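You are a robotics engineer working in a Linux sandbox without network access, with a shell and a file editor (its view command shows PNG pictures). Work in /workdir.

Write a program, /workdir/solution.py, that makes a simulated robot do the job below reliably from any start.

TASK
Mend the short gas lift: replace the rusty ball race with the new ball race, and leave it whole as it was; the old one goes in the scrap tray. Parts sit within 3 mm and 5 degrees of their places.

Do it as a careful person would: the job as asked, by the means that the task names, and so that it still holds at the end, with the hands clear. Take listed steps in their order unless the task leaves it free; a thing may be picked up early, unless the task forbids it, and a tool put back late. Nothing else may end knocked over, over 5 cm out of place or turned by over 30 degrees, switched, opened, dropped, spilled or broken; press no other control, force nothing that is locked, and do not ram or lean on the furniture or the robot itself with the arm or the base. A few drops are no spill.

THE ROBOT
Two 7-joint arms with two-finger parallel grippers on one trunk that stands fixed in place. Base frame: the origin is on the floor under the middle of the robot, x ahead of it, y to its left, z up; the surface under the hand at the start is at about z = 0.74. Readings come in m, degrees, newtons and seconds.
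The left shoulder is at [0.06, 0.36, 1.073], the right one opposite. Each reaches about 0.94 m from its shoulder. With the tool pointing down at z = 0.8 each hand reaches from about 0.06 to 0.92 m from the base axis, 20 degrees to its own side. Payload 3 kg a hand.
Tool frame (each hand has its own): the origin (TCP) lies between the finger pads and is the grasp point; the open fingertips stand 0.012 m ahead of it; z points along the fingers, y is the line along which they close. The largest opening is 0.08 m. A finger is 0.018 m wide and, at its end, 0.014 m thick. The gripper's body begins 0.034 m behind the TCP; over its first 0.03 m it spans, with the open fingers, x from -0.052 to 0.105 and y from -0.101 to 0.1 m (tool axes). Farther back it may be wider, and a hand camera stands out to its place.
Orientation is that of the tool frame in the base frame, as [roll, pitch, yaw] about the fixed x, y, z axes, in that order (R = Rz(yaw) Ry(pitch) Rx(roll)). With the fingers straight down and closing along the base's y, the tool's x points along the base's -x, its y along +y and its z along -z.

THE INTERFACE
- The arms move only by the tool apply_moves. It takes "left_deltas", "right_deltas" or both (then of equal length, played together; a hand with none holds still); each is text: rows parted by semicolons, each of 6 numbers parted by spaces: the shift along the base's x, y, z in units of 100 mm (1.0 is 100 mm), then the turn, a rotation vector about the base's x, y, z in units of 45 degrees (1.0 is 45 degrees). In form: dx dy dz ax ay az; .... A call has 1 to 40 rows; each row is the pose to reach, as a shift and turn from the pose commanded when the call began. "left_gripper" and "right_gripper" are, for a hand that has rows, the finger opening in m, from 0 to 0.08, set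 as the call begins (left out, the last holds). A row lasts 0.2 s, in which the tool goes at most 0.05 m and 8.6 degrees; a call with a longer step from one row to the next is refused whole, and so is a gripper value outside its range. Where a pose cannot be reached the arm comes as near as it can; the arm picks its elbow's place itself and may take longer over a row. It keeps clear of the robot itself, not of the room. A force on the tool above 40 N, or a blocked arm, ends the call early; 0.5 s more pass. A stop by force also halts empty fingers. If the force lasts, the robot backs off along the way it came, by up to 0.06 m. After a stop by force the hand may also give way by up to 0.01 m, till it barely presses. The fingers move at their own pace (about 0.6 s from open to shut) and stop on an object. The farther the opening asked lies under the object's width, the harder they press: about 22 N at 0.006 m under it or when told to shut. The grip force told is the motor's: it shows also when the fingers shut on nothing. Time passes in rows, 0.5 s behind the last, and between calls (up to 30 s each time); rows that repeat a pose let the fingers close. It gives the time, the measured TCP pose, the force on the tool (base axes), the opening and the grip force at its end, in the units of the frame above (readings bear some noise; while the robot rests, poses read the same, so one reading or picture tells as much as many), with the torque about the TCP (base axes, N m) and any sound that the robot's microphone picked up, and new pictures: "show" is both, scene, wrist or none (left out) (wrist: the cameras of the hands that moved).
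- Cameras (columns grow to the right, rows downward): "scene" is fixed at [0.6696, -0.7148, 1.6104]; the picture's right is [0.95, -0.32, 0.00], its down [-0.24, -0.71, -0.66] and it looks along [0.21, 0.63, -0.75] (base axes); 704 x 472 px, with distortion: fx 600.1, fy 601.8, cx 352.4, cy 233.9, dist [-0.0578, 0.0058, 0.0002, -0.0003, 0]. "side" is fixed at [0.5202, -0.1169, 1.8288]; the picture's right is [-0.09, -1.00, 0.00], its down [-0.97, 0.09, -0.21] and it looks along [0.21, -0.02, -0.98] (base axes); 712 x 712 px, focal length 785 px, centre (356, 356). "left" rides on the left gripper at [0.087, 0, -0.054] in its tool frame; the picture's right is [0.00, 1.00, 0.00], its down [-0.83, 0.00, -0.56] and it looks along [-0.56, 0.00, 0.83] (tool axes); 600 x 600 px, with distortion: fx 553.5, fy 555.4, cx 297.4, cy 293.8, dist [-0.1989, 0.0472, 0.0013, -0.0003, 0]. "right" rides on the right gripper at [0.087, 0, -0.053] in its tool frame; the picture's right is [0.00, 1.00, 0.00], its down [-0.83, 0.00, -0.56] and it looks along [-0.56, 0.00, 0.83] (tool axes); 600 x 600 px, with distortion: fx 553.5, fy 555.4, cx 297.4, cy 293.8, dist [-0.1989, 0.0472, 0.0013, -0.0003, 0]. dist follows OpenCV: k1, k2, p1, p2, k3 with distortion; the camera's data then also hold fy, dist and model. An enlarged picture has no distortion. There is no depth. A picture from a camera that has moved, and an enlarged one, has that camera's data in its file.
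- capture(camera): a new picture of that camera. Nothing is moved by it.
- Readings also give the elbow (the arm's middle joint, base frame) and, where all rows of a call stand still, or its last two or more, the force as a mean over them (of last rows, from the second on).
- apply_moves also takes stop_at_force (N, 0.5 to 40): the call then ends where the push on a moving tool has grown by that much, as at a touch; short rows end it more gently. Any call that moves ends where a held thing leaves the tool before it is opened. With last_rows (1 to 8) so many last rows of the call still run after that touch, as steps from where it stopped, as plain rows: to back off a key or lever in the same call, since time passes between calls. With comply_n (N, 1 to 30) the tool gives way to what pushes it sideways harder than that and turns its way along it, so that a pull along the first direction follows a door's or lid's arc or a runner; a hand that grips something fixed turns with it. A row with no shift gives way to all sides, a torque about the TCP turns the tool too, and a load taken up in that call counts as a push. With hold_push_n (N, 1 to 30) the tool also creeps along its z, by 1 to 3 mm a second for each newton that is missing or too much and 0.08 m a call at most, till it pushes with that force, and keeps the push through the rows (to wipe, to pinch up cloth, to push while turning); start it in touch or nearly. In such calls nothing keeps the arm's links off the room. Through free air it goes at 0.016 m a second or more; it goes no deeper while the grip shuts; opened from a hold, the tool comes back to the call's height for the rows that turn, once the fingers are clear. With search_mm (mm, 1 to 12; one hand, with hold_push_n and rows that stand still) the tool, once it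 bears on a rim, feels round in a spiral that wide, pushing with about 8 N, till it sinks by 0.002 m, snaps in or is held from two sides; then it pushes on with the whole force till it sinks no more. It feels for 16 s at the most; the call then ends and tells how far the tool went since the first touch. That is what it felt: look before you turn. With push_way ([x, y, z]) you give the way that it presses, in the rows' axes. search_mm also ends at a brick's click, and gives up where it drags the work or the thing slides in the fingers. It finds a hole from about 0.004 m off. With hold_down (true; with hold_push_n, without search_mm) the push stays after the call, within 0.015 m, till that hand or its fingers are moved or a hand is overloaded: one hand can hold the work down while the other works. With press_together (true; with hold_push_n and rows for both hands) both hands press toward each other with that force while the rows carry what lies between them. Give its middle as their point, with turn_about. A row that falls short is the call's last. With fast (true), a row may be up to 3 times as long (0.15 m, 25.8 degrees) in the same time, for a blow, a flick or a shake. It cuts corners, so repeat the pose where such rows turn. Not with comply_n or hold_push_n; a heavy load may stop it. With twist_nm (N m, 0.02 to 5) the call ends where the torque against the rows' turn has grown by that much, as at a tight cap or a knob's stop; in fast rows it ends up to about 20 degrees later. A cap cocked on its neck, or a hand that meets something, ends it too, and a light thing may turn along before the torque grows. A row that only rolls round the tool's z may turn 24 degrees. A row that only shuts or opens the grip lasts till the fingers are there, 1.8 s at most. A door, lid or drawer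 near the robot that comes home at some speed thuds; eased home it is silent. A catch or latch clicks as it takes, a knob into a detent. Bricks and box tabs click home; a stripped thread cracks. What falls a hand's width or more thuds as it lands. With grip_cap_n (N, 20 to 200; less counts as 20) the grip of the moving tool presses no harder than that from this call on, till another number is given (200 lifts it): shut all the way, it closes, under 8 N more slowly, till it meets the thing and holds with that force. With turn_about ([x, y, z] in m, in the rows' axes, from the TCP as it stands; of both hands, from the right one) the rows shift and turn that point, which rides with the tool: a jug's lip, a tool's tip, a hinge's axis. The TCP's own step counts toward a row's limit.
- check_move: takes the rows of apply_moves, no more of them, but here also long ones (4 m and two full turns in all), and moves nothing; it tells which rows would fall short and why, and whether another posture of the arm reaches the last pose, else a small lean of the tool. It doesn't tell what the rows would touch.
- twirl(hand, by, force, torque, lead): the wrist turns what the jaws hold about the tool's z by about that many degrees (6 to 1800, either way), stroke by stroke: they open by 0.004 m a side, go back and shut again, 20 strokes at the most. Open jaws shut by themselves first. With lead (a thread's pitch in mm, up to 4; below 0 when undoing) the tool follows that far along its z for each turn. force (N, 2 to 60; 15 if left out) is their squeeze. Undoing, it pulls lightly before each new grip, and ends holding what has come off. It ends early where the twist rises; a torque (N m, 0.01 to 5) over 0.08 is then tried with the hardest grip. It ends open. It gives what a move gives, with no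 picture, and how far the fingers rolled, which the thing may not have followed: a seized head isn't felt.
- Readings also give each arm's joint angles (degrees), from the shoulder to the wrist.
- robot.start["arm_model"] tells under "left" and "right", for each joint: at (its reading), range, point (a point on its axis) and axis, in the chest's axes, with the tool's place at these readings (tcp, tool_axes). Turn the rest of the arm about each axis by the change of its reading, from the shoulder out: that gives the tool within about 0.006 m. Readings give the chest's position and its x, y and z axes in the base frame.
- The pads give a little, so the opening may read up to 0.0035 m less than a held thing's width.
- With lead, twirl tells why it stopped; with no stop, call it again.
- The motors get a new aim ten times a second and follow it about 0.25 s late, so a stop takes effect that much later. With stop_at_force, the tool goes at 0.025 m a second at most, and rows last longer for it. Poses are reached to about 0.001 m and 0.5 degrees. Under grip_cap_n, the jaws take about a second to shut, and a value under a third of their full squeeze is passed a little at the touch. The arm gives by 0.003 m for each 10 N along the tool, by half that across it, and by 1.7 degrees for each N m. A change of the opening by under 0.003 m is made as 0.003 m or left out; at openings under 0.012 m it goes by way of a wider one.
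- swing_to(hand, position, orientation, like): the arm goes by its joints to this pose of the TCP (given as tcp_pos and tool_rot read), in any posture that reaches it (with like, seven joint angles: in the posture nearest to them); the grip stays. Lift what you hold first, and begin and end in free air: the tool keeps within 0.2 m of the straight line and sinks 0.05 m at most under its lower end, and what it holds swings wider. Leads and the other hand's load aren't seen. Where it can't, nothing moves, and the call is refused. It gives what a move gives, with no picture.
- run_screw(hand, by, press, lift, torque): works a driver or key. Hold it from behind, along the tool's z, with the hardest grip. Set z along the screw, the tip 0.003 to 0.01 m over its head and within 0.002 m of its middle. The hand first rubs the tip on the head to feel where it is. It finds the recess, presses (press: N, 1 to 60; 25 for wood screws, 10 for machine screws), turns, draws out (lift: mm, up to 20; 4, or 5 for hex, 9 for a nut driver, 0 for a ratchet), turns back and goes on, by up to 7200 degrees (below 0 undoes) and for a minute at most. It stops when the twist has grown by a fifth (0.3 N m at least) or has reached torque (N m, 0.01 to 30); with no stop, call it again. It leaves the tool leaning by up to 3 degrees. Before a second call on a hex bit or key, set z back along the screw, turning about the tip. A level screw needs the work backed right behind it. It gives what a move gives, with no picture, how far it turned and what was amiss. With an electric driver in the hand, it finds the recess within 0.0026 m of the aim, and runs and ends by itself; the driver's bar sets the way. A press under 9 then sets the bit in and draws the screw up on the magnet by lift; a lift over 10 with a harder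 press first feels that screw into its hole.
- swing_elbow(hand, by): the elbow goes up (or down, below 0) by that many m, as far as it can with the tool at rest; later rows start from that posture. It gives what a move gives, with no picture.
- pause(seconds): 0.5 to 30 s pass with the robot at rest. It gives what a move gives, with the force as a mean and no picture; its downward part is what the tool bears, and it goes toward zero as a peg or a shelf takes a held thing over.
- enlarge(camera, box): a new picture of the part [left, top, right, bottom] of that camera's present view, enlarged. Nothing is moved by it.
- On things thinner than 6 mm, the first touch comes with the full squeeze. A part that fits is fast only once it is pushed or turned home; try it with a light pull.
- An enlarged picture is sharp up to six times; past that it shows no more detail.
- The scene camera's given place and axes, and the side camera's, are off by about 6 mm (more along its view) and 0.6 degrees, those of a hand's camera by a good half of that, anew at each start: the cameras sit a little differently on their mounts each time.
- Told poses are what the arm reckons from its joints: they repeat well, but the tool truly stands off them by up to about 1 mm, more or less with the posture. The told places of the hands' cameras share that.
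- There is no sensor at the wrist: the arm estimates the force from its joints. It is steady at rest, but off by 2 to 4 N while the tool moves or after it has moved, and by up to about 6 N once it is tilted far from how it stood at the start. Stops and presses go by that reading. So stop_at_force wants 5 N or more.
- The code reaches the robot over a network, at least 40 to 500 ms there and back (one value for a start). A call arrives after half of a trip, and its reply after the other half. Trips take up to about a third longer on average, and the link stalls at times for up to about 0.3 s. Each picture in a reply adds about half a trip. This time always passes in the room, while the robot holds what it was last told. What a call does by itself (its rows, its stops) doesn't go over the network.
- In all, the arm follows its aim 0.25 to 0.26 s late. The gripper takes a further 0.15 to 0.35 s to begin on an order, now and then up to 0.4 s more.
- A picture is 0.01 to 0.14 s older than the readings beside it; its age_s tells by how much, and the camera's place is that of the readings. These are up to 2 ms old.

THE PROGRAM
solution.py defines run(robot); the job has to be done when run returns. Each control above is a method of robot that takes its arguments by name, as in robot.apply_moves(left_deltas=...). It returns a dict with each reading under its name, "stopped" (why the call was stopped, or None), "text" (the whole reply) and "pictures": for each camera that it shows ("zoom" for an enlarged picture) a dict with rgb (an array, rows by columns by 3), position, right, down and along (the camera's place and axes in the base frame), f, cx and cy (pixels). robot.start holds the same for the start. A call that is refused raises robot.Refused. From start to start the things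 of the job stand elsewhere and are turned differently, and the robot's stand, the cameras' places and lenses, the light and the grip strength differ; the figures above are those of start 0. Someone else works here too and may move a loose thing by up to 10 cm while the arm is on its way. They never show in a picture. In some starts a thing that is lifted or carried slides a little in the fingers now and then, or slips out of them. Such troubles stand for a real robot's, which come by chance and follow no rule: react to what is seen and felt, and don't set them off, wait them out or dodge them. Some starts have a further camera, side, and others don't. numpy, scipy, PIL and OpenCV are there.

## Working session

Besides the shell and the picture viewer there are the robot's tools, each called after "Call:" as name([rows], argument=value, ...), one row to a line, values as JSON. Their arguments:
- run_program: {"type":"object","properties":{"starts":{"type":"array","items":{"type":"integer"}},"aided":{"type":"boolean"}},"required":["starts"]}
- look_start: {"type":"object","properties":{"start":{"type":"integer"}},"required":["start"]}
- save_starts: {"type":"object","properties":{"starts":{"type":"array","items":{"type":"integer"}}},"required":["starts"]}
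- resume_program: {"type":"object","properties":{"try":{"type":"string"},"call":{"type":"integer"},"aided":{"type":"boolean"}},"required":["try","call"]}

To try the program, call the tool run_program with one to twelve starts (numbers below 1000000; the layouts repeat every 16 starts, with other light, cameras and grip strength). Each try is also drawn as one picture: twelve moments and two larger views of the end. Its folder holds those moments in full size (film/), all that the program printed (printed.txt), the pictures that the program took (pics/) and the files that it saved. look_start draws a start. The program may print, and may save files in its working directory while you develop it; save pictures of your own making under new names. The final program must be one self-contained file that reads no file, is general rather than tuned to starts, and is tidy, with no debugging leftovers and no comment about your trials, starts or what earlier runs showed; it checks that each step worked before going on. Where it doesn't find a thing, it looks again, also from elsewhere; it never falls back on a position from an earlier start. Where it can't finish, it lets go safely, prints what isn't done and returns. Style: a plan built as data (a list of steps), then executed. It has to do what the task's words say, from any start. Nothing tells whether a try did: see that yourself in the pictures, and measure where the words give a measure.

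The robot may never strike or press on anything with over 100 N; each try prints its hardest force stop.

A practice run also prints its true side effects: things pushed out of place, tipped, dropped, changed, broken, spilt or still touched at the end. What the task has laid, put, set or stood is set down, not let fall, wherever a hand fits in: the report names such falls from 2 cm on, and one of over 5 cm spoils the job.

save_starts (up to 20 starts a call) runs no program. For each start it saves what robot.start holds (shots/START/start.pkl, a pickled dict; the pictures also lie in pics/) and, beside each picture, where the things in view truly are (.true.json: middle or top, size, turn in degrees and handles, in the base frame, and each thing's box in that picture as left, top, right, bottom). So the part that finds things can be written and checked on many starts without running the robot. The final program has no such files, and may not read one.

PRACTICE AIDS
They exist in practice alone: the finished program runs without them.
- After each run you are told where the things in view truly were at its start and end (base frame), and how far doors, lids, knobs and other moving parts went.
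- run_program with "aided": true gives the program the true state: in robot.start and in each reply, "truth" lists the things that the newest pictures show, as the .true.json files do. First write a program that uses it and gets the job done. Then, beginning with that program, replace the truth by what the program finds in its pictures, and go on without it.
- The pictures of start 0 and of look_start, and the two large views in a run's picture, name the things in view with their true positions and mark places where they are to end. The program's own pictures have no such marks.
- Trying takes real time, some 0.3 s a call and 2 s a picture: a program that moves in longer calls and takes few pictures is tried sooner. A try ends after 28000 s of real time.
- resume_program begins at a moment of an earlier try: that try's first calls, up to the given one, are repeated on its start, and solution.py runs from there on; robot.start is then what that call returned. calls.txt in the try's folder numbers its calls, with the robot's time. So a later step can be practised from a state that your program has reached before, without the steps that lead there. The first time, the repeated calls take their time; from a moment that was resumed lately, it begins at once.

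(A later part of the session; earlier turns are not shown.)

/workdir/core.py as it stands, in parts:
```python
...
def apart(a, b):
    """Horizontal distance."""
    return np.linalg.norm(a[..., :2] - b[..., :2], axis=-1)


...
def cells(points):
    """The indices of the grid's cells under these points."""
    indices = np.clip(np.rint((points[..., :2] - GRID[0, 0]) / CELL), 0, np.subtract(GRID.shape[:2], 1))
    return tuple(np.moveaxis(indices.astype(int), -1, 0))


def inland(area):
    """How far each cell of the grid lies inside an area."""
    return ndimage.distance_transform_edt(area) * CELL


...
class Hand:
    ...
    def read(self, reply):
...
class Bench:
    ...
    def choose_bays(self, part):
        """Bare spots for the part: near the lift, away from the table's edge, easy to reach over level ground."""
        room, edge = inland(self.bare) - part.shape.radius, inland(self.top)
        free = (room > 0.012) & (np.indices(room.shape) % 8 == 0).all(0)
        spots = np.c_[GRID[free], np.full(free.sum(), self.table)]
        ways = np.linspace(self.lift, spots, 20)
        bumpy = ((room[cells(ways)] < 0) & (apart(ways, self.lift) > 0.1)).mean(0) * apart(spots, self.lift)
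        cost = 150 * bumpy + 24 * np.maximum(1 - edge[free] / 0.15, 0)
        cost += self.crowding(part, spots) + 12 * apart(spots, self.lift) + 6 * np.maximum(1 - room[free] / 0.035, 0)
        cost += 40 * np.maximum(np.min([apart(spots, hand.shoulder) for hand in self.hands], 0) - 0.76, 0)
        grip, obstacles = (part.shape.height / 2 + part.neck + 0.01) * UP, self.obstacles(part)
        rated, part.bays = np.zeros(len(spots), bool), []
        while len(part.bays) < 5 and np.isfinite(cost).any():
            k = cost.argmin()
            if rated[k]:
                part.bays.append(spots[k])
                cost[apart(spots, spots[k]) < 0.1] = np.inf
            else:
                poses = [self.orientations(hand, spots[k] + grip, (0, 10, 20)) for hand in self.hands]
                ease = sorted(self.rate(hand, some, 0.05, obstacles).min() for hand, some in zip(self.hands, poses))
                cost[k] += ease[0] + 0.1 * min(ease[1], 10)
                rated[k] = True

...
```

Call:
run_program(starts=[226,228,229,230,231,233,234,235,236,237,238,239])

```text
start 226: the program ran to its end; ended at 457 s after 195 calls; force stops 0; side effects: gl cap is still touched; picture: runs/017_start226/film.png
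truly, at the start (base frame, m): ball race middle [0.874, -0.194, 0.752], turned -25.0 degrees; outer tube middle [0.665, -0.025, 0.852], turned -90.0 degrees; thrust washer middle [0.665, -0.025, 0.908], turned -90.0 degrees; retaining cap middle [0.665, -0.025, 0.92], turned -90.0 degrees; scrap tray top [0.725, 0.175, 0.744], turned -90.0 degrees
truly, at the end (base frame, m): ball race middle [0.874, -0.194, 0.752], turned -25.0 degrees; outer tube middle [0.665, -0.025, 0.852], turned -90.0 degrees; thrust washer middle [0.665, -0.025, 0.908], turned -90.0 degrees; retaining cap middle [0.792, 0.088, 0.785], turned 168.0 degrees; scrap tray top [0.725, 0.175, 0.744], turned -90.0 degrees; scrap tray middle [0.725, 0.175, 0.753], turned -90.0 degrees; leaflet middle [1.119, 0.073, 0.873], turned -97.0 degrees; folded orange t-shirt middle [0.777, 0.519, 0.769], turned -89.0 degrees; folded orange t-shirt middle [0.772, 0.522, 0.749], turned -91.0 degrees
  59.1 DROP (-0.02, 0.12) out expo 2.6 [-0.021  0.121  0.107] lift [ 0.666 -0.025]
  63.5 SETBACK the part slipped out of the fingers
  77.1 found cap [0.6738 0.0941 0.7473] [ 0.  0. -1.] 1s
 102.9 SETBACK the part is not where it was
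 189.7 DROP (-0.02, 0.12) in expo 5.6 [-0.023  0.12   0.103] lift [ 0.666 -0.025]
 194.5 SETBACK the part slipped out of the fingers
 223.2 found cap [ 0.5922 -0.0206  0.7477] [0.83 0.56 0.  ] 14s
 389.6 DROP (0.13, 0.11) out expo 2.9 [0.106 0.091 0.155] lift [ 0.665 -0.026]
 393.8 SETBACK the part slipped out of the fingers
 402.4 found cap [0.7534 0.0794 0.7478] [ 0.85 -0.52  0.08] 8s
 456.4 Traceback (most recent call last):
  File "solution.py", line 1352, in run
    try: _run(Proxy(robot))
         ~~~~^^^^^^^^^^^^^^
  File "solution.py", line 1279, in run
    job.perform(*step)
    ~~~~~~~~~~~^^^^^^^
  File "solution.py", line 1319, in g
    t=time.process_time(); r=f(*a,**k)
                             ~^^^^^^^^
  File "solution.py", line 1252, in perform
    return action(self, *arguments)
  File "solution.py", line 1195, in bring
    self.put(hand, place)
    ~~~~~~~~^^^^^^^^^^^^^
  File "solution.py", line 1319, in g
    t=time.process_time(); r=f(*a,**k)
                             ~^^^^^^^^
  File "solution.py", line 1118, in put
    self.travel(hand, hover)
    ~~~~~~~~~~~^^^^^^^^^^^^^
  File "solution.py", line 1376, in _drop_travel
    ok=np.flatnonzero((P[:,2]>b.table+0.08)&(apart(P,b.lift)>0.012)); k=_rng.choice(ok); expo=len(ok)/400*clock[-1]*0.2
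                                                                        ~~~~~~~~~~~^^^^
  File "numpy/random/_generator.pyx", line 869, in numpy.random._generator.Generator.choice
ValueError: a cannot be empty unless no samples are taken

 456.4 end cpu 62

start 228: the program ran to its end; ended at 487 s after 180 calls; force stops 1, the hardest at 40 N; side effects: gl cap on the floor; picture: runs/017_start228/film.png
truly, at the start (base frame, m): ball race middle [0.705, -0.14, 0.752], turned 168.0 degrees; outer tube middle [0.665, -0.025, 0.852], turned -90.0 degrees; thrust washer middle [0.665, -0.025, 0.908], turned -90.0 degrees; retaining cap middle [0.665, -0.025, 0.92], turned -90.0 degrees; scrap tray top [0.725, 0.175, 0.744], turned -90.0 degrees
truly, at the end (base frame, m): ball race middle [0.705, -0.14, 0.752], turned 168.0 degrees; outer tube middle [0.665, -0.025, 0.852], turned -88.0 degrees; thrust washer middle [0.665, -0.025, 0.908], turned -88.0 degrees; retaining cap middle [0.209, -0.298, 0.011], turned -99.0 degrees; scrap tray top [0.725, 0.175, 0.744], turned -90.0 degrees
  55.4 DROP (-0.04, -0.13) out expo 2.6 [-0.035 -0.108  0.162] lift [ 0.666 -0.026]
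  60.2 SETBACK the part slipped out of the fingers
  68.0 found cap [ 0.6898 -0.1734  0.7553] [ 0.  0. -1.] 7s
 137.7 SETBACK the arm did not get where it was sent
 167.3 DROP (-0.04, -0.13) in expo 6.3 [-0.032 -0.039  0.199] lift [ 0.666 -0.026]
 171.4 SETBACK the part slipped out of the fingers
 181.5 found cap [ 0.6241 -0.1051  0.7476] [ 0.93 -0.35  0.07] 7s
 242.5 SETBACK the part slipped out of the fingers
 248.8 REFUSED swing_to it found no way there; nothing moved
 484.1 STUCK the part is nowhere to be seen
Could not in: the part is nowhere to be seen.
Not done: in; a; out; c; a; in; a; out; c; a; in; a; out; c; a; in; a; out; c; a; in; a; out; c; a; in; a; out; c; a; in
 487.3 end cpu 176

start 229: the program ran to its end; ended at 295 s after 151 calls; force stops 0; side effects: none; picture: runs/017_start229/film.png
truly, at the start (base frame, m): ball race middle [0.812, -0.085, 0.752], turned -35.0 degrees; outer tube middle [0.665, 0.075, 0.852], turned -90.0 degrees; thrust washer middle [0.665, 0.075, 0.908], turned -90.0 degrees; retaining cap middle [0.665, 0.075, 0.92], turned -90.0 degrees; scrap tray top [0.725, 0.275, 0.744], turned -90.0 degrees
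truly, at the end (base frame, m): ball race middle [0.812, -0.085, 0.752], turned -35.0 degrees; outer tube middle [0.665, 0.075, 0.852], turned -90.0 degrees; thrust washer middle [0.665, 0.075, 0.908], turned -90.0 degrees; retaining cap middle [0.809, 0.382, 0.747], turned -174.0 degrees; scrap tray top [0.725, 0.275, 0.744], turned -90.0 degrees
  52.0 DROP (0.11, -0.06) out expo 2.6 [ 0.082 -0.044  0.18 ] lift [0.666 0.075]
  56.0 SETBACK the part slipped out of the fingers
  74.9 found cap [0.7371 0.0808 0.745 ] [0.09 0.06 0.99] 6s
  74.9 DRAG cap [0.7371 0.0808 0.745 ] [0.09 0.06 0.99]
 104.4 dragged [0.7381 0.1228 0.7482] [ 0.  0. -1.]
 104.4 SETBACK the part lay where it could not be grasped
 107.6 DRAG cap [0.7381 0.1228 0.7482] [ 0.  0. -1.]
 121.0 dragged [0.7298 0.1706 0.7481] [ 0.  0. -1.]
 121.0 SETBACK the part lay where it could not be grasped
 124.0 DRAG cap [0.7298 0.1706 0.7481] [ 0.  0. -1.]
 141.9 dragged [0.7756 0.186  0.748 ] [ 0.  0. -1.]
 141.9 SETBACK the part lay where it could not be grasped
 144.9 DRAG cap [0.7756 0.186  0.748 ] [ 0.  0. -1.]
 158.2 dragged [0.8194 0.2016 0.7481] [ 0.  0. -1.]
 158.2 SETBACK the part lay where it could not be grasped
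 161.3 DRAG cap [0.8194 0.2016 0.7481] [ 0.  0. -1.]
 174.8 dragged [0.8286 0.2473 0.7481] [ 0.  0. -1.]
 174.8 SETBACK the part lay where it could not be grasped
 177.9 DRAG cap [0.8286 0.2473 0.7481] [ 0.  0. -1.]
 191.3 dragged [0.8377 0.2935 0.7485] [ 0.  0. -1.]
 191.3 SETBACK the part lay where it could not be grasped
 194.4 DRAG cap [0.8377 0.2935 0.7485] [ 0.  0. -1.]
 207.8 dragged [0.8305 0.3397 0.7481] [ 0.  0. -1.]
 207.8 SETBACK the part lay where it could not be grasped
 211.1 DRAG cap [0.8305 0.3397 0.7481] [ 0.  0. -1.]
 224.3 dragged [0.8081 0.3792 0.7478] [ 0.  0. -1.]
 224.3 SETBACK the part lay where it could not be grasped
 227.5 DRAG cap [0.8081 0.3792 0.7478] [ 0.  0. -1.]
 240.8 dragged [0.833  0.3399 0.7483] [ 0.  0. -1.]
 240.8 SETBACK the part lay where it could not be grasped
 243.7 DRAG cap [0.833  0.3399 0.7483] [ 0.  0. -1.]
 257.4 dragged [0.8097 0.381  0.7482] [ 0.  0. -1.]
 257.4 SETBACK the part lay where it could not be grasped
 260.3 DRAG cap [0.8097 0.381  0.7482] [ 0.  0. -1.]
 273.7 dragged [0.834  0.3403 0.7482] [ 0.  0. -1.]
 273.7 SETBACK the part lay where it could not be grasped
 276.9 DRAG cap [0.834  0.3403 0.7482] [ 0.  0. -1.]
 290.2 dragged [0.8107 0.3818 0.7481] [ 0.  0. -1.]
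 290.2 SETBACK the part lay where it could not be grasped
 290.2 STUCK the part lay where it could not be grasped
Could not c: the part lay where it could not be grasped.
Not done: c; a; in; a; out; c; a; in; a; out; c; a; in; a; out; c; a; in; a; out; c; a; in; a; out; c; a; in; a; out; c; a; in
 294.8 end cpu 32

start 230: the program ran to its end; ended at 637 s after 289 calls; force stops 0; side effects: none; picture: runs/017_start230/film.png
truly, at the start (base frame, m): ball race middle [0.764, -0.176, 0.752], turned -168.0 degrees; outer tube middle [0.665, -0.025, 0.852], turned -90.0 degrees; thrust washer middle [0.665, -0.025, 0.908], turned -90.0 degrees; retaining cap middle [0.665, -0.025, 0.92], turned -90.0 degrees; scrap tray top [0.725, 0.175, 0.744], turned -90.0 degrees; scrap tray middle [0.725, 0.175, 0.753], turned -90.0 degrees
truly, at the end (base frame, m): ball race middle [0.764, -0.176, 0.752], turned -168.0 degrees; outer tube middle [0.665, -0.025, 0.852], turned -90.0 degrees; thrust washer middle [0.665, -0.025, 0.908], turned -90.0 degrees; retaining cap middle [0.129, -0.119, 0.053], turned -173.0 degrees; scrap tray top [0.725, 0.175, 0.744], turned -90.0 degrees
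  54.5 DROP (0.023, -0.29) out expo 3.0 [ 0.009 -0.119  0.179] lift [ 0.665 -0.024]
  58.9 SETBACK the part slipped out of the fingers
  67.2 found cap [ 0.6851 -0.1657  0.7549] [0. 0. 1.] 1s
 111.0 DROP (0.023, -0.29) in expo 3.1 [ 0.012 -0.166  0.082] lift [ 0.665 -0.024]
 114.9 SETBACK the part slipped out of the fingers
 122.7 found cap [ 0.6962 -0.1915  0.7565] [ 0.  0. -1.] 1s
 357.2 SETBACK the part is not in its place
 404.3 DROP (-0.02, 0.12) out expo 2.6 [-0.016  0.093  0.179] lift [ 0.665 -0.024]
 408.6 SETBACK the part slipped out of the fingers
 633.5 STUCK the part is nowhere to be seen
Could not out: the part is nowhere to be seen.
Not done: out; c; a; in; a; out; c; a; in; a; out; c; a; in; a; out; c; a; in; a; out; c; a; in; a; out; c; a; in
 636.7 end cpu 165

start 231: the program ran to its end; ended at 561 s after 235 calls; force stops 0; side effects: gl cap on the floor; picture: runs/017_start231/film.png
truly, at the start (base frame, m): ball race middle [0.726, -0.223, 0.752], turned 147.0 degrees; outer tube middle [0.665, -0.075, 0.852], turned -90.0 degrees; thrust washer middle [0.665, -0.075, 0.908], turned -90.0 degrees; retaining cap middle [0.665, -0.075, 0.92], turned -90.0 degrees; scrap tray top [0.725, 0.125, 0.744], turned -90.0 degrees
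truly, at the end (base frame, m): ball race middle [0.726, -0.223, 0.752], turned 147.0 degrees; outer tube middle [0.665, -0.075, 0.852], turned -90.0 degrees; thrust washer middle [0.665, -0.075, 0.908], turned -90.0 degrees; retaining cap middle [0.519, 0.14, 0.011], turned -74.0 degrees; scrap tray top [0.725, 0.125, 0.744], turned -90.0 degrees
  47.8 DROP (-0.02, 0.12) out expo 2.6 [-0.007  0.043  0.209] lift [ 0.665 -0.075]
  51.4 SETBACK the part slipped out of the fingers
  62.7 found cap [0.8573 0.2464 0.7492] [-0.67 -0.74  0.08] 3s
 122.4 DROP (-0.02, 0.12) in expo 2.4 [-0.01   0.073  0.181] lift [ 0.665 -0.075]
 126.4 SETBACK the part slipped out of the fingers
 138.9 found cap [0.6646 0.3101 0.7484] [0.15 0.99 0.08] 6s
 155.1 SETBACK a finger met something
 165.2 SETBACK a finger met something
 177.8 SETBACK the part is not where it was
 214.0 found cap [0.6648 0.3101 0.7482] [0.15 0.99 0.08] 20s
 214.0 DRAG cap [0.6648 0.3101 0.7482] [0.15 0.99 0.08]
 235.2 SETBACK the part is not where it was
 250.7 found cap [0.6591 0.2939 0.7471] [0. 0. 1.] 1s
 298.4 DROP (0.13, 0.11) out expo 2.9 [0.119 0.101 0.12 ] lift [ 0.665 -0.075]
 301.9 SETBACK the part slipped out of the fingers
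 309.7 found cap [0.7818 0.0292 0.7476] [0. 0. 1.] 1s
 330.0 DROP (0.13, 0.11) in expo 3.1 [0.086 0.077 0.179] lift [ 0.665 -0.075]
 333.7 SETBACK the part slipped out of the fingers
 557.8 STUCK the part is nowhere to be seen
Could not in: the part is nowhere to be seen.
Not done: in; a; out; c; a; in; a; out; c; a; in; a; out; c; a; in; a; out; c; a; in; a; out; c; a; in
 560.6 end cpu 200

start 233: the program ran to its end; ended at 567 s after 216 calls; force stops 0; side effects: none; picture: runs/017_start233/film.png
truly, at the start (base frame, m): ball race middle [0.865, -0.133, 0.752], turned -21.0 degrees; outer tube middle [0.665, 0.025, 0.852], turned -90.0 degrees; thrust washer middle [0.665, 0.025, 0.908], turned -90.0 degrees; retaining cap middle [0.665, 0.025, 0.92], turned -90.0 degrees; scrap tray top [0.725, 0.225, 0.744], turned -90.0 degrees
truly, at the end (base frame, m): ball race middle [0.865, -0.133, 0.752], turned -21.0 degrees; outer tube middle [0.665, 0.025, 0.852], turned -90.0 degrees; thrust washer middle [0.665, 0.025, 0.908], turned -90.0 degrees; retaining cap middle [0.9, -0.114, 0.759], turned -94.0 degrees; scrap tray top [0.725, 0.225, 0.744], turned -90.0 degrees
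  62.5 DROP (-0.04, -0.13) out expo 2.7 [-0.009 -0.027  0.218] lift [0.665 0.025]
  67.5 SETBACK the part slipped out of the fingers
  77.7 found cap [ 0.5544 -0.0432  0.746 ] [0. 0. 1.] 1s
 120.0 DROP (-0.04, -0.13) in expo 2.1 [-0.034 -0.109  0.1  ] lift [0.665 0.025]
 125.2 SETBACK the part slipped out of the fingers
 134.5 found cap [ 0.6844 -0.0511  0.7463] [-0.95 -0.3   0.09] 8s
 160.7 SETBACK a finger met something
 233.6 SETBACK the part is not where it was
 297.6 found cap [ 0.6261 -0.1024  0.7483] [-0.96 -0.26  0.09] 27s
 378.9 DROP (0.11, -0.06) out expo 2.7 [ 0.031 -0.017  0.216] lift [0.664 0.026]
 384.2 SETBACK the part slipped out of the fingers
 391.5 found cap [ 0.9015 -0.1154  0.7535] [ 1.   -0.08 -0.  ] 1s
 391.5 DRAG cap [ 0.9015 -0.1154  0.7535] [ 1.   -0.08 -0.  ]
 403.1 SETBACK the part is not where it was
 413.0 DRAG cap [ 0.9015 -0.1154  0.7535] [ 1.   -0.08 -0.  ]
 416.2 SETBACK the part is not where it was
 426.3 DRAG cap [ 0.9015 -0.1154  0.7535] [ 1.   -0.08 -0.  ]
 429.5 SETBACK the part is not where it was
 439.9 DRAG cap [ 0.9015 -0.1154  0.7535] [ 1.   -0.08 -0.  ]
 443.1 SETBACK the part is not where it was
 453.9 DRAG cap [ 0.9015 -0.1154  0.7535] [ 1.   -0.08 -0.  ]
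 457.1 SETBACK the part is not where it was
 467.8 DRAG cap [ 0.9015 -0.1154  0.7535] [ 1.   -0.08 -0.  ]
 471.0 SETBACK the part is not where it was
 481.6 DRAG cap [ 0.9015 -0.1154  0.7535] [ 1.   -0.08 -0.  ]
 485.0 SETBACK the part is not where it was
 495.3 DRAG cap [ 0.9015 -0.1154  0.7535] [ 1.   -0.08 -0.  ]
 498.6 SETBACK the part is not where it was
 508.9 DRAG cap [ 0.9015 -0.1154  0.7535] [ 1.   -0.08 -0.  ]
 512.3 SETBACK the part is not where it was
 522.3 DRAG cap [ 0.9015 -0.1154  0.7535] [ 1.   -0.08 -0.  ]
 525.5 SETBACK the part is not where it was
 535.7 DRAG cap [ 0.9015 -0.1154  0.7535] [ 1.   -0.08 -0.  ]
 538.9 SETBACK the part is not where it was
 548.8 DRAG cap [ 0.9015 -0.1154  0.7535] [ 1.   -0.08 -0.  ]
 552.0 SETBACK the part is not where it was
 552.0 STUCK the part is not where it was
Could not c: the part is not where it was.
Not done: c; a; in; a; out; c; a; in; a; out; c; a; in; a; out; c; a; in; a; out; c; a; in; a; out; c; a; in
 567.2 end cpu 152

start 234: the program ran to its end; ended at 956 s after 684 calls; force stops 0; side effects: none; picture: runs/017_start234/film.png
truly, at the start (base frame, m): ball race middle [0.747, -0.281, 0.752], turned 67.0 degrees; outer tube middle [0.665, -0.125, 0.852], turned -90.0 degrees; thrust washer middle [0.665, -0.125, 0.908], turned -90.0 degrees; retaining cap middle [0.665, -0.125, 0.92], turned -90.0 degrees; scrap tray top [0.725, 0.075, 0.744], turned -90.0 degrees; scrap tray middle [0.725, 0.075, 0.753], turned -90.0 degrees
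truly, at the end (base frame, m): ball race middle [0.747, -0.281, 0.752], turned 66.0 degrees; outer tube middle [0.665, -0.125, 0.852], turned -90.0 degrees; thrust washer middle [0.665, -0.125, 0.908], turned -90.0 degrees; retaining cap middle [0.776, -0.185, 0.751], turned -160.0 degrees; scrap tray top [0.725, 0.075, 0.744], turned -90.0 degrees
  47.8 DROP (0.11, -0.06) out expo 2.7 [ 0.055 -0.03   0.142] lift [ 0.665 -0.125]
  51.7 SETBACK the part slipped out of the fingers
  60.3 found cap [ 0.7696 -0.2817  0.758 ] [0.04 1.   0.06] 6s
  60.3 DRAG cap [ 0.7696 -0.2817  0.758 ] [0.04 1.   0.06]
  81.8 SETBACK the part is not where it was
  97.5 found cap [ 0.7765 -0.296   0.7532] [0. 0. 1.] 1s
 137.5 DROP (0.11, -0.06) in expo 2.7 [ 0.038 -0.021  0.21 ] lift [ 0.665 -0.125]
 141.5 SETBACK the part slipped out of the fingers
 146.5 found cap [ 0.8396 -0.212   0.7502] [-0.2   0.98  0.08] 5s
 229.6 SETBACK the part is not in its place
 301.5 SETBACK the part is not in its place
 372.4 SETBACK the part is not in its place
 444.2 SETBACK the part is not in its place
 516.1 SETBACK the part is not in its place
 587.7 SETBACK the part is not in its place
 660.6 SETBACK the part is not in its place
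 734.1 SETBACK the part is not in its place
 805.7 SETBACK the part is not in its place
 876.3 SETBACK the part is not in its place
 950.0 SETBACK the part is not in its place
 950.0 STUCK the part is not in its place
Could not in: the part is not in its place.
Not done: in; a; out; c; a; in; a; out; c; a; in; a; out; c; a; in; a; out; c; a; in; a; out; c; a; in; a; out; c; a; in
 955.7 end cpu 136

start 235: the program ran to its end; ended at 152 s after 71 calls; force stops 0; side effects: none; picture: runs/017_start235/film.png
truly, at the start (base frame, m): ball race middle [0.822, -0.276, 0.755], turned -70.0 degrees; outer tube middle [0.665, -0.075, 0.852], turned -90.0 degrees; thrust washer middle [0.665, -0.075, 0.908], turned -90.0 degrees; retaining cap middle [0.665, -0.075, 0.92], turned -90.0 degrees; scrap tray top [0.725, 0.125, 0.744], turned -90.0 degrees; scrap tray middle [0.725, 0.125, 0.753], turned -90.0 degrees
truly, at the end (base frame, m): ball race middle [0.822, -0.276, 0.755], turned -70.0 degrees; outer tube middle [0.665, -0.075, 0.852], turned -90.0 degrees; thrust washer middle [0.665, -0.075, 0.908], turned -90.0 degrees; retaining cap middle [0.903, -0.14, 0.751], turned 70.0 degrees; scrap tray top [0.725, 0.125, 0.744], turned -90.0 degrees
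  56.2 DROP (0.023, -0.29) out expo 3.0 [ 0.011 -0.134  0.176] lift [ 0.666 -0.075]
  60.2 SETBACK the part slipped out of the fingers
  78.3 found cap [ 0.7234 -0.132   0.7497] [ 0.39 -0.91  0.11] 13s
 135.8 DROP (0.023, -0.29) in expo 3.1 [ 0.006 -0.103  0.178] lift [ 0.666 -0.075]
 140.3 SETBACK the part slipped out of the fingers
 145.8 found cap [ 0.9061 -0.1415  0.7472] [-0.98  0.15  0.1 ] 1s
 145.8 DRAG cap [ 0.9061 -0.1415  0.7472] [-0.98  0.15  0.1 ]
 145.8 STUCK no hand can get at the part
Could not in: no hand can get at the part.
Not done: in; a; out; c; a; in; a; out; c; a; in; a; out; c; a; in; a; out; c; a; in; a; out; c; a; in; a; out; c; a; in
 151.4 end cpu 27

start 236: the program ran to its end; ended at 479 s after 231 calls; force stops 1, the hardest at 40 N; side effects: gl cap is still touched; picture: runs/017_start236/film.png
truly, at the start (base frame, m): ball race middle [0.856, -0.183, 0.752], turned 88.0 degrees; outer tube middle [0.665, -0.025, 0.852], turned -90.0 degrees; thrust washer middle [0.665, -0.025, 0.908], turned -90.0 degrees; retaining cap middle [0.665, -0.025, 0.92], turned -90.0 degrees; scrap tray top [0.725, 0.175, 0.744], turned -90.0 degrees; scrap tray middle [0.725, 0.175, 0.753], turned -90.0 degrees
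truly, at the end (base frame, m): ball race middle [0.856, -0.183, 0.752], turned 88.0 degrees; outer tube middle [0.665, -0.025, 0.852], turned -90.0 degrees; thrust washer middle [0.665, -0.025, 0.908], turned -90.0 degrees; retaining cap middle [0.795, 0.084, 0.786], turned -75.0 degrees; scrap tray top [0.728, 0.176, 0.744], turned -89.0 degrees; scrap tray middle [0.728, 0.176, 0.753], turned -89.0 degrees; leaflet middle [1.09, -0.043, 0.873], turned -75.0 degrees; folded orange t-shirt middle [0.777, 0.519, 0.769], turned -89.0 degrees; folded orange t-shirt middle [0.772, 0.522, 0.749], turned -91.0 degrees
[0. 0. 1.]
 125.1 dragged [0.7536 0.1571 0.752 ] [0. 0. 1.]
 125.1 SETBACK the part lay where it could not be grasped
 128.7 DRAG cap [0.7536 0.1571 0.752 ] [0. 0. 1.]
 142.9 dragged [0.7095 0.1405 0.7522] [0. 0. 1.]
 142.9 SETBACK the part lay where it could not be grasped
 146.5 DRAG cap [0.7095 0.1405 0.7522] [0. 0. 1.]
 160.6 SETBACK the part is not where it was
 176.1 found cap [0.7027 0.1873 0.7511] [-0.52 -0.2   0.83] 7s
 176.1 DRAG cap [0.7027 0.1873 0.7511] [-0.52 -0.2   0.83]
 205.7 dragged [0.7476 0.2032 0.7527] [-0.47 -0.05  0.88]
 205.7 SETBACK the part lay where it could not be grasped
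 209.2 DRAG cap [0.7476 0.2032 0.7527] [-0.47 -0.05  0.88]
 223.6 dragged [0.7051 0.2026 0.7484] [-0.69  0.01  0.72]
 223.6 SETBACK the part lay where it could not be grasped
 233.7 DRAG cap [0.7051 0.2026 0.7484] [-0.69  0.01  0.72]
 254.1 dragged [0.745  0.1709 0.7454] [-0.49  0.11  0.86]
 254.1 SETBACK the part lay where it could not be grasped
 297.9 DROP (-0.02, 0.12) in expo 2.3 [-0.006  0.035  0.218] lift [ 0.666 -0.025]
 301.8 SETBACK the part slipped out of the fingers
 312.5 found cap [0.8846 0.1343 0.752 ] [-0.96 -0.11  0.26] 8s
 384.5 DROP (0.13, 0.11) out expo 2.9 [0.095 0.081 0.172] lift [ 0.665 -0.026]
 388.4 SETBACK the part slipped out of the fingers
 397.1 found cap [0.574  0.0349 0.748 ] [-0.01 -0.   -1.  ] 1s
 479.1 Traceback (most recent call last):
  File "solution.py", line 1352, in run
    try: _run(Proxy(robot))
         ~~~~^^^^^^^^^^^^^^
  File "solution.py", line 1279, in run
    job.perform(*step)
    ~~~~~~~~~~~^^^^^^^
  File "solution.py", line 1319, in g
    t=time.process_time(); r=f(*a,**k)
                             ~^^^^^^^^
  File "solution.py", line 1252, in perform
    return action(self, *arguments)
  File "solution.py", line 1195, in bring
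    self.put(hand, place)
    ~~~~~~~~^^^^^^^^^^^^^
  File "solution.py", line 1319, in g
    t=time.process_time(); r=f(*a,**k)
                             ~^^^^^^^^
  File "solution.py", line 1118, in put
    self.travel(hand, hover)
    ~~~~~~~~~~~^^^^^^^^^^^^^
  File "solution.py", line 1376, in _drop_travel
    ok=np.flatnonzero((P[:,2]>b.table+0.08)&(apart(P,b.lift)>0.012)); k=_rng.choice(ok); expo=len(ok)/400*clock[-1]*0.2
                                                                        ~~~~~~~~~~~^^^^
  File "numpy/random/_generator.pyx", line 869, in numpy.random._generator.Generator.choice
ValueError: a cannot be empty unless no samples are taken

 479.1 end cpu 83

start 237: the program ran to its end; ended at 80 s after 41 calls; force stops 0; side effects: none; picture: runs/017_start237/film.png
truly, at the start (base frame, m): ball race middle [0.752, -0.096, 0.752], turned -84.0 degrees; outer tube middle [0.665, 0.025, 0.852], turned -90.0 degrees; thrust washer middle [0.665, 0.025, 0.908], turned -90.0 degrees; retaining cap middle [0.665, 0.025, 0.92], turned -90.0 degrees; scrap tray top [0.725, 0.225, 0.744], turned -90.0 degrees; scrap tray middle [0.725, 0.225, 0.753], turned -90.0 degrees; folded orange t-shirt middle [0.777, 0.569, 0.769], turned -89.0 degrees
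truly, at the end (base frame, m): ball race middle [0.752, -0.096, 0.752], turned -84.0 degrees; outer tube middle [0.665, 0.025, 0.852], turned -90.0 degrees; thrust washer middle [0.665, 0.025, 0.908], turned -90.0 degrees; retaining cap middle [0.978, 0.169, 0.747], turned 147.0 degrees; scrap tray top [0.725, 0.225, 0.744], turned -90.0 degrees
  60.5 DROP (0.13, 0.11) out expo 2.9 [0.109 0.093 0.144] lift [0.665 0.024]
  64.9 SETBACK the part slipped out of the fingers
  74.3 found cap [0.9831 0.1677 0.7421] [ 0.  0. -1.] 1s
  74.3 DRAG cap [0.9831 0.1677 0.7421] [ 0.  0. -1.]
  74.3 STUCK no hand can get at the part
Could not c: no hand can get at the part.
Not done: c; a; in; a; out; c; a; in; a; out; c; a; in; a; out; c; a; in; a; out; c; a; in; a; out; c; a; in; a; out; c; a; in
  79.7 end cpu 8

start 238: the program ran to its end; ended at 317 s after 118 calls; force stops 0; side effects: gl cap on the floor; picture: runs/017_start238/film.png
truly, at the start (base frame, m): ball race middle [0.773, -0.195, 0.752], turned -112.0 degrees; outer tube middle [0.665, -0.025, 0.852], turned -90.0 degrees; thrust washer middle [0.665, -0.025, 0.908], turned -90.0 degrees; retaining cap middle [0.665, -0.025, 0.92], turned -90.0 degrees; scrap tray top [0.725, 0.175, 0.744], turned -90.0 degrees; scrap tray middle [0.725, 0.175, 0.753], turned -90.0 degrees
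truly, at the end (base frame, m): 
  51.0 DROP (-0.04, -0.13) out expo 2.6 [-0.033 -0.105  0.168] lift [ 0.666 -0.026]
  54.8 SETBACK the part slipped out of the fingers
  62.2 found cap [ 0.6123 -0.1413  0.7485] [ 0.  0. -1.] 1s
  83.6 DROP (-0.04, -0.13) in expo 3.1 [-0.051 -0.118  0.171] lift [ 0.666 -0.026]
  87.4 SETBACK the part slipped out of the fingers
 313.9 STUCK the part is nowhere to be seen
Could not in: the part is nowhere to be seen.
Not done: in; a; out; c; a; in; a; out; c; a; in; a; out; c; a; in; a; out; c; a; in; a; out; c; a; in; a; out; c; a; in
 316.9 end cpu 163

start 239: the program ran to its end; ended at 170 s after 80 calls; force stops 0; side effects: none; picture: runs/017_start239/film.png
truly, at the start (base frame, m): ball race middle [0.867, -0.19, 0.752], turned -77.0 degrees; outer tube middle [0.665, -0.025, 0.852], turned -90.0 degrees; thrust washer middle [0.665, -0.025, 0.908], turned -90.0 degrees; retaining cap middle [0.665, -0.025, 0.92], turned -90.0 degrees; scrap tray top [0.725, 0.175, 0.744], turned -90.0 degrees
truly, at the end (base frame, m): ball race middle [0.867, -0.19, 0.752], turned -77.0 degrees; outer tube middle [0.665, -0.025, 0.852], turned -90.0 degrees; thrust washer middle [0.665, -0.025, 0.908], turned -90.0 degrees; retaining cap middle [0.906, -0.036, 0.747], turned 21.0 degrees; scrap tray top [0.725, 0.175, 0.744], turned -90.0 degrees
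  55.4 DROP (0.11, -0.06) out expo 2.3 [ 0.098 -0.054  0.119] lift [ 0.665 -0.024]
  59.9 SETBACK the part slipped out of the fingers
  70.2 found cap [ 0.6486 -0.1206  0.748 ] [ 0.01  0.   -1.  ] 9s
 151.3 DROP (0.11, -0.06) in expo 5.7 [ 0.095 -0.06   0.088] lift [ 0.665 -0.024]
 155.8 SETBACK the part slipped out of the fingers
 164.5 found cap [ 0.9099 -0.0354  0.7449] [ 0.  0. -1.] 1s
 164.5 DRAG cap [ 0.9099 -0.0354  0.7449] [ 0.  0. -1.]
 164.5 STUCK no hand can get at the part
Could not in: no hand can get at the part.
Not done: in; a; out; c; a; in; a; out; c; a; in; a; out; c; a; in; a; out; c; a; in; a; out; c; a; in; a; out; c; a; in
 169.4 end cpu 27
```

```bash
cd /workdir && cp core_v5.py core.py && python3 - <<'EOF'
s=open('core.py').read()
def rep(a,b,n=1):
    global s
    assert s.count(a)==n,(s.count(a),a)
    s=s.replace(a,b)
rep('''        bumpy = ((room[cells(ways)] < 0) & (apart(ways, self.lift) > 0.1)).mean(0) * apart(spots, self.lift)
        brink = np.maximum(1 - edge[free] / 0.15, 0)
        cost = 150 * bumpy + 24 * brink if part.neck else 15 * bumpy + 12 * brink
''','''        bumpy = ((room[cells(ways)] < 0) & (apart(ways, self.lift) > 0.1)).mean(0) * apart(spots, self.lift)
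        cost = 150 * bumpy + (24 if part.neck else 12) * np.maximum(1 - edge[free] / 0.15, 0)
''')
open('core.py','w').write(s)
EOF
python3 t21.py
```

```text
0 [ 0.67 -0.12] [-3 12] [ -6 -12] [13 -2] [-4 25] | r0/0>60/0:0 r60/0>15/0:-0 r15/0>15/0:-1 r15/0>15/0:-1 l0/0>0/0:1 r0/15>15/15:6 r30/0>15/0:0 r15/0>15/0:-1 r15/0>15/0:-1 r60/0>15/0:-0
1 [0.66 0.03] [ -4 -13] [ -4 -27] [ 2 19] [ -6 -19] | r0/0>30/0:-0 r30/0>30/0:-1 l0/0>0/0:-1 r30/0>30/0:-1 l-30/-15>60/-15:8 r30/0>30/0:0 r30/0>30/0:-1 l-15/0>-30/0:0 r30/0>30/0:-1 r30/0>30/0:-1
2 [ 0.66 -0.02] [-2 11] [ -5 -13] [12 -3] [-4 26] | l0/0>-29/0:0 r0/0>0/0:-1 r0/5>29/5:2 l-30/0>-30/0:-1 l-30/0>-29/0:-1 r14/15>30/15:7 l-30/0>-30/0:-1 r29/10>30/10:1 l-44/0>-30/0:-0 l-29/0>-30/0:-1
3 [0.66 0.08] [ -4 -13] [17 21] [ 2 18] [ -4 -26] | l0/0>-44/0:-0 l-45/5>0/5:1 l0/0>0/0:-1 r0/0>0/0:-1 l-30/-20>75/-20:9 r14/20>30/20:6 r15/0>30/0:0 l-14/0>-30/0:0 l-30/5>-30/5:1 r30/0>30/0:-1
4 [ 0.66 -0.02] [-2 11] [ -6 -13] [12  3] [-6 18] | l0/0>-30/0:0 l-29/0>-44/0:-1 l-44/5>-45/5:3 l-44/0>-44/0:-1 l-44/0>-44/0:-1 r44/0>0/0:0 l-44/0>-44/0:-1 l-45/5>-44/5:3 l-44/0>-44/0:-1 l-45/0>-44/0:-1
5 [0.67 0.08] [-3 13] [17 18] [12  3] [ -6 -11] | l0/0>-29/0:0 l-29/5>-30/5:1 l-29/0>-29/0:-1 r0/0>0/0:-0 l-29/0>-30/0:-1 r15/10>30/10:3 l-59/0>-29/0:-0 l-29/0>-29/0:-1 l-30/5>-29/5:1 l-29/0>-29/0:-1
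6 [ 0.67 -0.03] [-3 12] [ -4 -12] [13  1] [-4 26] | l0/0>-29/0:0 r0/0>14/0:-0 r15/0>30/9:4 l-30/0>-30/0:-1 l-30/0>-30/0:-1 r14/0>30/0:0 l-30/0>-30/0:-1 r30/5>30/5:4 r29/0>30/0:-1 l-29/0>-30/0:-1
7 [ 0.67 -0.07] [-3 12] [ -4 -14] [13  0] [-4 24] | l0/0>-30/0:0 r0/0>0/0:-1 r0/5>30/5:2 l-29/0>-30/0:-1 l-29/0>-29/0:-1 r30/0>30/0:-1 l-30/0>-29/0:-1 r30/5>30/5:1 r30/0>30/0:-1 l-30/0>-29/0:-1
8 [0.72 0.07] [-3 13] [ -4 -14] [13  4] [ -4 -25] | l0/0>-15/0:-0 l-15/0>-15/0:-1 l-15/5>-14/14:5 r30/5>0/5:1 l-30/0>0/0:0 r15/15>30/15:6 r14/5>30/5:2 l-14/15>-30/15:5 l-30/0>-30/0:0 l-30/0>-30/0:-1
9 [0.66 0.02] [-2 12] [ -2 -27] [14  4] [ -4 -12] | l0/0>-29/0:0 r0/0>0/0:-1 l-29/5>-29/5:1 l-29/0>-44/0:-1 l-44/0>-45/0:-1 r15/20>30/20:7 l-44/0>-44/0:-1 l-44/5>-44/5:2 r15/0>30/0:0 l-44/0>-44/0:-1
10 [ 0.67 -0.12] [-3 12] [ -4 -12] [13 -1] [-4 25] | r0/0>60/0:0 r59/0>15/0:0 r14/0>15/0:-0 r14/0>15/0:-1 l0/0>0/0:1 r15/0>14/0:-1 r15/0>14/0:-1 r15/0>14/0:-0 r15/0>14/0:-1 r60/0>14/0:-0
11 [ 0.66 -0.07] [-2 12] [ -6 -12] [12 -3] [-6 18] | l0/0>-30/0:0 r0/0>0/0:-1 r0/0>15/0:0 l-30/0>-30/0:-1 l-30/0>-30/0:-1 r15/0>15/0:-1 l-30/0>-30/0:-1 r15/0>15/0:-1 r15/0>15/0:-1 l-30/0>-30/0:-1
12 [ 0.66 -0.03] [-2 12] [ -5 -12] [12 -3] [-5 18] | l0/0>-30/0:0 l-30/0>-59/0:-0 r0/5>30/5:2 r30/0>30/0:-1 l-60/0>-15/0:-0 r14/15>30/15:5 l-15/0>-15/0:-1 r30/10>30/10:1 l-59/0>-15/0:-0 l-30/0>-15/0:-0
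13 [0.67 0.03] [ -4 -13] [-3 11] [13  3] [ -3 -27] | r0/0>30/0:-0 l0/0>-30/0:0 l-29/5>-29/5:1 r29/0>30/0:-1 l-29/0>-30/0:-1 r30/0>29/0:-1 r30/0>29/0:-1 l-29/5>-29/5:1 l-30/0>-29/0:-1 r30/0>29/0:-1
14 [ 0.66 -0.02] [-2 11] [ -5 -13] [12 -3] [-4 24] | l0/0>-29/0:0 r0/0>0/0:-1 r0/5>29/5:2 l-30/0>-29/0:-1 l-30/0>-30/0:-1 r30/0>30/0:-1 l-29/0>-30/0:-1 r29/5>30/5:0 r30/0>30/0:-1 l-29/0>-30/0:-1
15 [ 0.66 -0.02] [-4 13] [ -5 -13] [12 -3] [-4 26] | r0/0>45/0:-0 r44/0>45/0:-1 r44/5>45/5:1 l0/0>0/0:-1 l0/0>0/0:-1 r14/15>29/15:5 l0/0>0/0:-1 r30/10>29/10:1 l0/0>0/0:-0 l-29/0>0/0:-0
```

View /workdir/v/a.png

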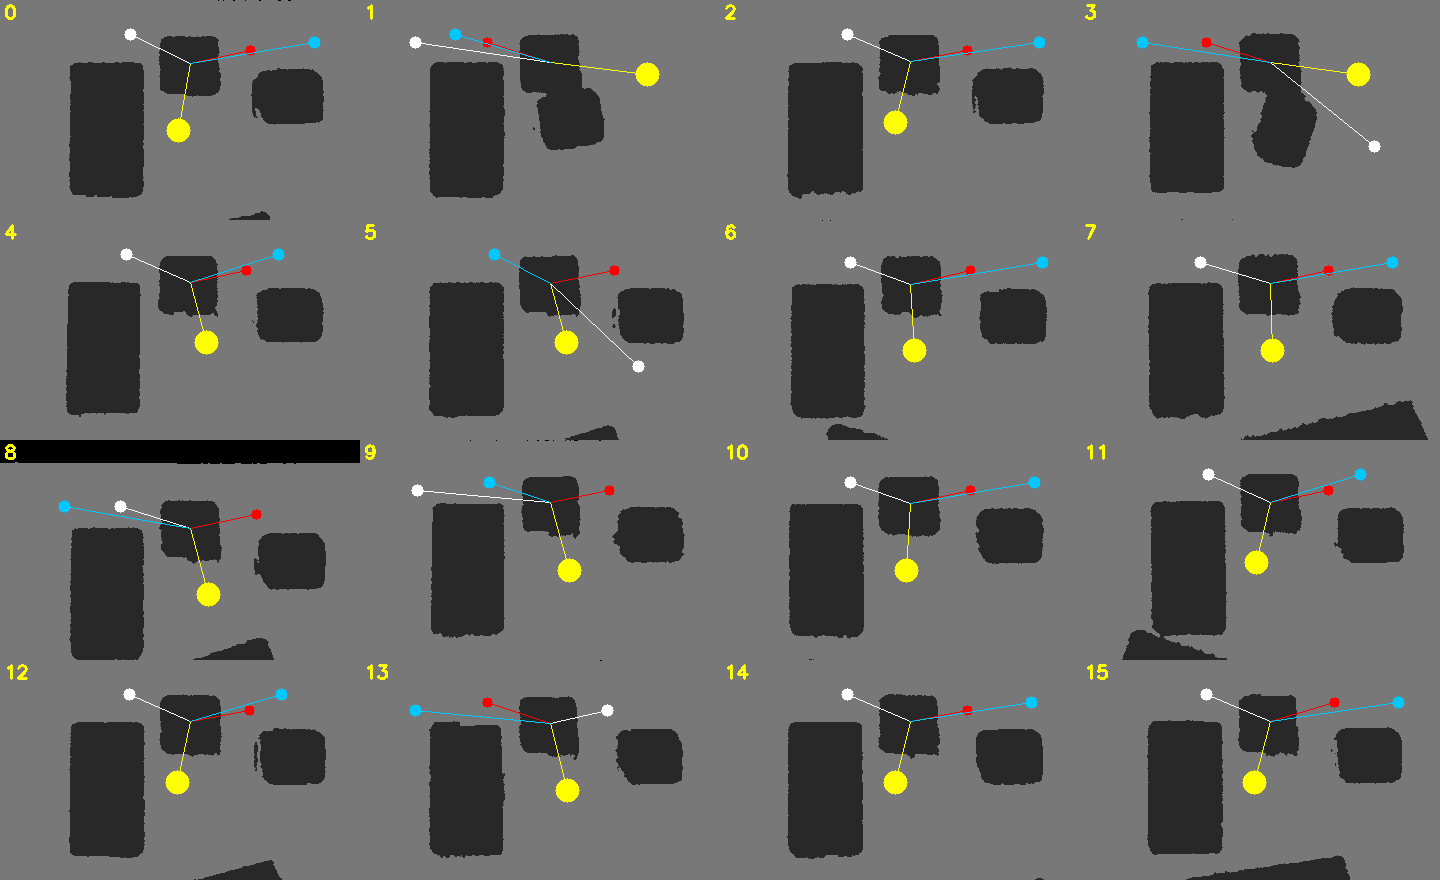

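```bash
cd /workdir && cp core_v5.py core.py && python3 - <<'EOF'
s=open('core.py').read()
def rep(a,b,n=1):
    global s
    assert s.count(a)==n,(s.count(a),a)
    s=s.replace(a,b)
rep('''        room, edge = inland(self.bare) - part.shape.radius, inland(self.top)
''','''        room, brink = inland(self.bare) - part.shape.radius, np.maximum(1 - inland(self.top) / 0.18, 0)
''')
rep('''        bumpy = ((room[cells(ways)] < 0) & (apart(ways, self.lift) > 0.1)).mean(0) * apart(spots, self.lift)
        brink = np.maximum(1 - edge[free] / 0.15, 0)
        cost = 150 * bumpy + 24 * brink if part.neck else 15 * bumpy + 12 * brink
''','''        bumps = (room < 0) * ((150 if part.shape.height > part.shape.radius else 10) + 150 * brink)
        cost = (bumps[cells(ways)] * (apart(ways, self.lift) > 0.1)).mean(0) * apart(spots, self.lift) + 20 * brink[free]
''')
open('core.py','w').write(s)
EOF
python3 t21.py
```

```text
0 [ 0.67 -0.12] [-3 12] [ 10 -30] [13 -2] [ 13 -36] | r0/0>60/0:0 r60/0>0/0:0 r0/0>15/0:0 r15/0>14/0:-1 l0/0>0/0:1 r0/15>15/15:6 r-15/0>15/0:0 r15/0>15/0:-1 r15/0>15/0:-1 r60/0>15/0:-0
1 [0.66 0.03] [ -4 -13] [ 14 -30] [ 2 19] [  7 -29] | r0/0>30/0:-0 r30/0>30/0:-1 l0/0>0/0:-1 r30/0>30/0:-1 l-30/-15>60/-15:8 r30/0>30/0:0 r30/0>30/0:-1 l-15/0>-30/0:0 r30/0>30/0:-1 r30/0>30/0:-1
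2 [ 0.66 -0.02] [-2 11] [ 14 -30] [12 -3] [  9 -35] | l0/0>-29/0:3 r0/0>0/0:-1 r0/5>29/5:2 r30/0>30/0:-1 l-30/0>-29/0:-1 r14/15>30/15:7 r0/0>30/0:0 r29/5>30/5:0 r29/0>30/0:-1 l-29/0>-30/0:-1
3 [0.66 0.08] [ -4 -13] [ 12 -29] [ 4 18] [ 14 -35] | l0/0>-44/0:-0 r0/0>0/0:-1 l-45/0>-44/0:-0 r0/0>0/0:-1 l-30/-20>75/-20:9 r14/20>30/20:6 r0/0>30/0:0 l-14/0>-30/0:0 r30/0>30/0:-1 r30/0>30/0:-1
4 [ 0.66 -0.02] [-2 11] [ 14 -30] [12  3] [  9 -35] | l0/0>-30/0:3 r0/0>0/0:-1 l-29/5>-30/5:2 r0/0>0/0:-1 l-29/0>-29/0:-1 r44/0>0/0:0 r0/0>0/0:-1 l-30/5>-29/5:2 r0/0>0/0:-1 l-30/0>-29/0:-1
5 [0.67 0.08] [17 18] [ 12 -30] [12  3] [  9 -37] | l0/5>0/5:1 r0/0>0/0:-1 l0/0>-14/0:0 r0/0>0/0:-1 l-14/0>-15/0:-1 r15/10>30/10:3 r0/0>30/0:0 l-14/0>-14/0:-1 r30/0>30/0:-1 l-15/5>-14/5:1
6 [ 0.67 -0.03] [-3 12] [ 10 -30] [13  1] [ 15 -34] | l0/0>-29/0:3 r0/0>0/0:-1 r30/10>30/10:4 r30/0>0/0:0 l-30/0>-30/0:-1 r0/0>0/0:-1 r0/0>0/0:-1 r30/10>30/10:4 r0/0>30/0:0 l-29/0>-30/0:-1
7 [ 0.67 -0.07] [-3 12] [ 13 -30] [13  0] [ 10 -36] | l0/0>-30/0:3 r0/0>0/0:-1 r0/5>30/5:2 r30/0>29/0:-1 l-29/0>-29/0:-1 r30/0>30/0:-1 r29/0>30/0:-1 r30/5>30/5:1 r30/0>30/0:-1 l-30/0>-29/0:-1
8 [0.72 0.07] [-3 13] [  8 -30] [ -6 -14] [ 10 -36] | l0/0>-15/0:-0 r30/5>0/5:1 l-15/0>-15/0:2 r30/5>0/5:1 l-15/0>-14/0:-1 r15/15>30/15:6 r30/10>30/10:2 l-15/0>-15/0:-1 r29/5>30/5:1 l-15/0>-15/0:-1
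9 [0.66 0.02] [17 18] [ 10 -30] [ -6 -12] [ 15 -35] | l0/5>0/5:2 r0/0>0/0:-1 r0/0>0/0:3 r0/0>0/0:-1 l0/0>0/0:-1 r15/20>30/20:7 r0/0>30/0:0 r30/0>30/0:-1 r30/0>30/0:-1 l0/5>0/5:2
10 [ 0.67 -0.12] [-3 12] [ 10 -30] [13 -1] [ 13 -36] | r0/0>60/0:0 r59/0>0/0:0 r0/0>30/0:1 r29/0>29/0:-1 l0/0>0/0:1 r30/0>29/0:-1 r29/0>29/0:-1 r30/0>29/0:-0 r29/0>29/0:-1 r60/0>29/0:-0
11 [ 0.66 -0.07] [ 6 10] [  9 -30] [12 -3] [ 14 -35] | l0/0>-74/0:4 r0/0>0/0:-1 r0/0>15/0:0 r15/0>14/0:-1 l-75/0>-15/0:0 r15/0>15/0:-1 r14/0>15/0:-1 r15/0>15/0:-1 r15/0>15/0:-1 l-74/0>-15/0:0
12 [ 0.66 -0.03] [-2 12] [ 11 -30] [12 -3] [ 15 -35] | l0/0>-30/0:3 r0/0>0/0:-1 r0/5>30/5:2 r30/0>30/0:-1 l-30/0>-30/0:-1 r14/15>30/15:5 r0/0>30/0:0 r30/5>30/5:0 r30/0>30/0:-1 l-30/0>-30/0:-1
13 [0.67 0.03] [17 18] [  9 -30] [ -6 -16] [ 13 -35] | l0/5>0/5:2 r0/0>0/0:-1 r0/0>0/0:3 r0/0>0/0:-1 l0/0>0/0:-1 r0/0>0/0:-0 r0/0>0/0:-1 r0/0>0/0:-0 r0/0>0/0:-1 l0/5>0/5:2
14 [ 0.66 -0.02] [-2 11] [ 14 -30] [12 -3] [  9 -35] | l0/0>-29/0:3 r0/0>0/0:-1 r0/5>29/5:2 r30/0>30/0:-1 l-30/0>-30/0:-1 r30/0>30/0:-1 r30/0>30/0:-1 r29/5>30/5:0 r29/0>30/0:-1 l-29/0>-30/0:-1
15 [ 0.66 -0.02] [-2 11] [ 14 -30] [12 -3] [  9 -35] | l0/0>-29/0:3 r0/0>0/0:-1 r0/5>30/5:2 r29/0>30/0:-1 l-30/0>-29/0:-1 r14/15>29/15:5 r0/0>29/0:0 r30/5>29/5:0 r29/0>29/0:-1 l-29/0>-30/0:-1
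```

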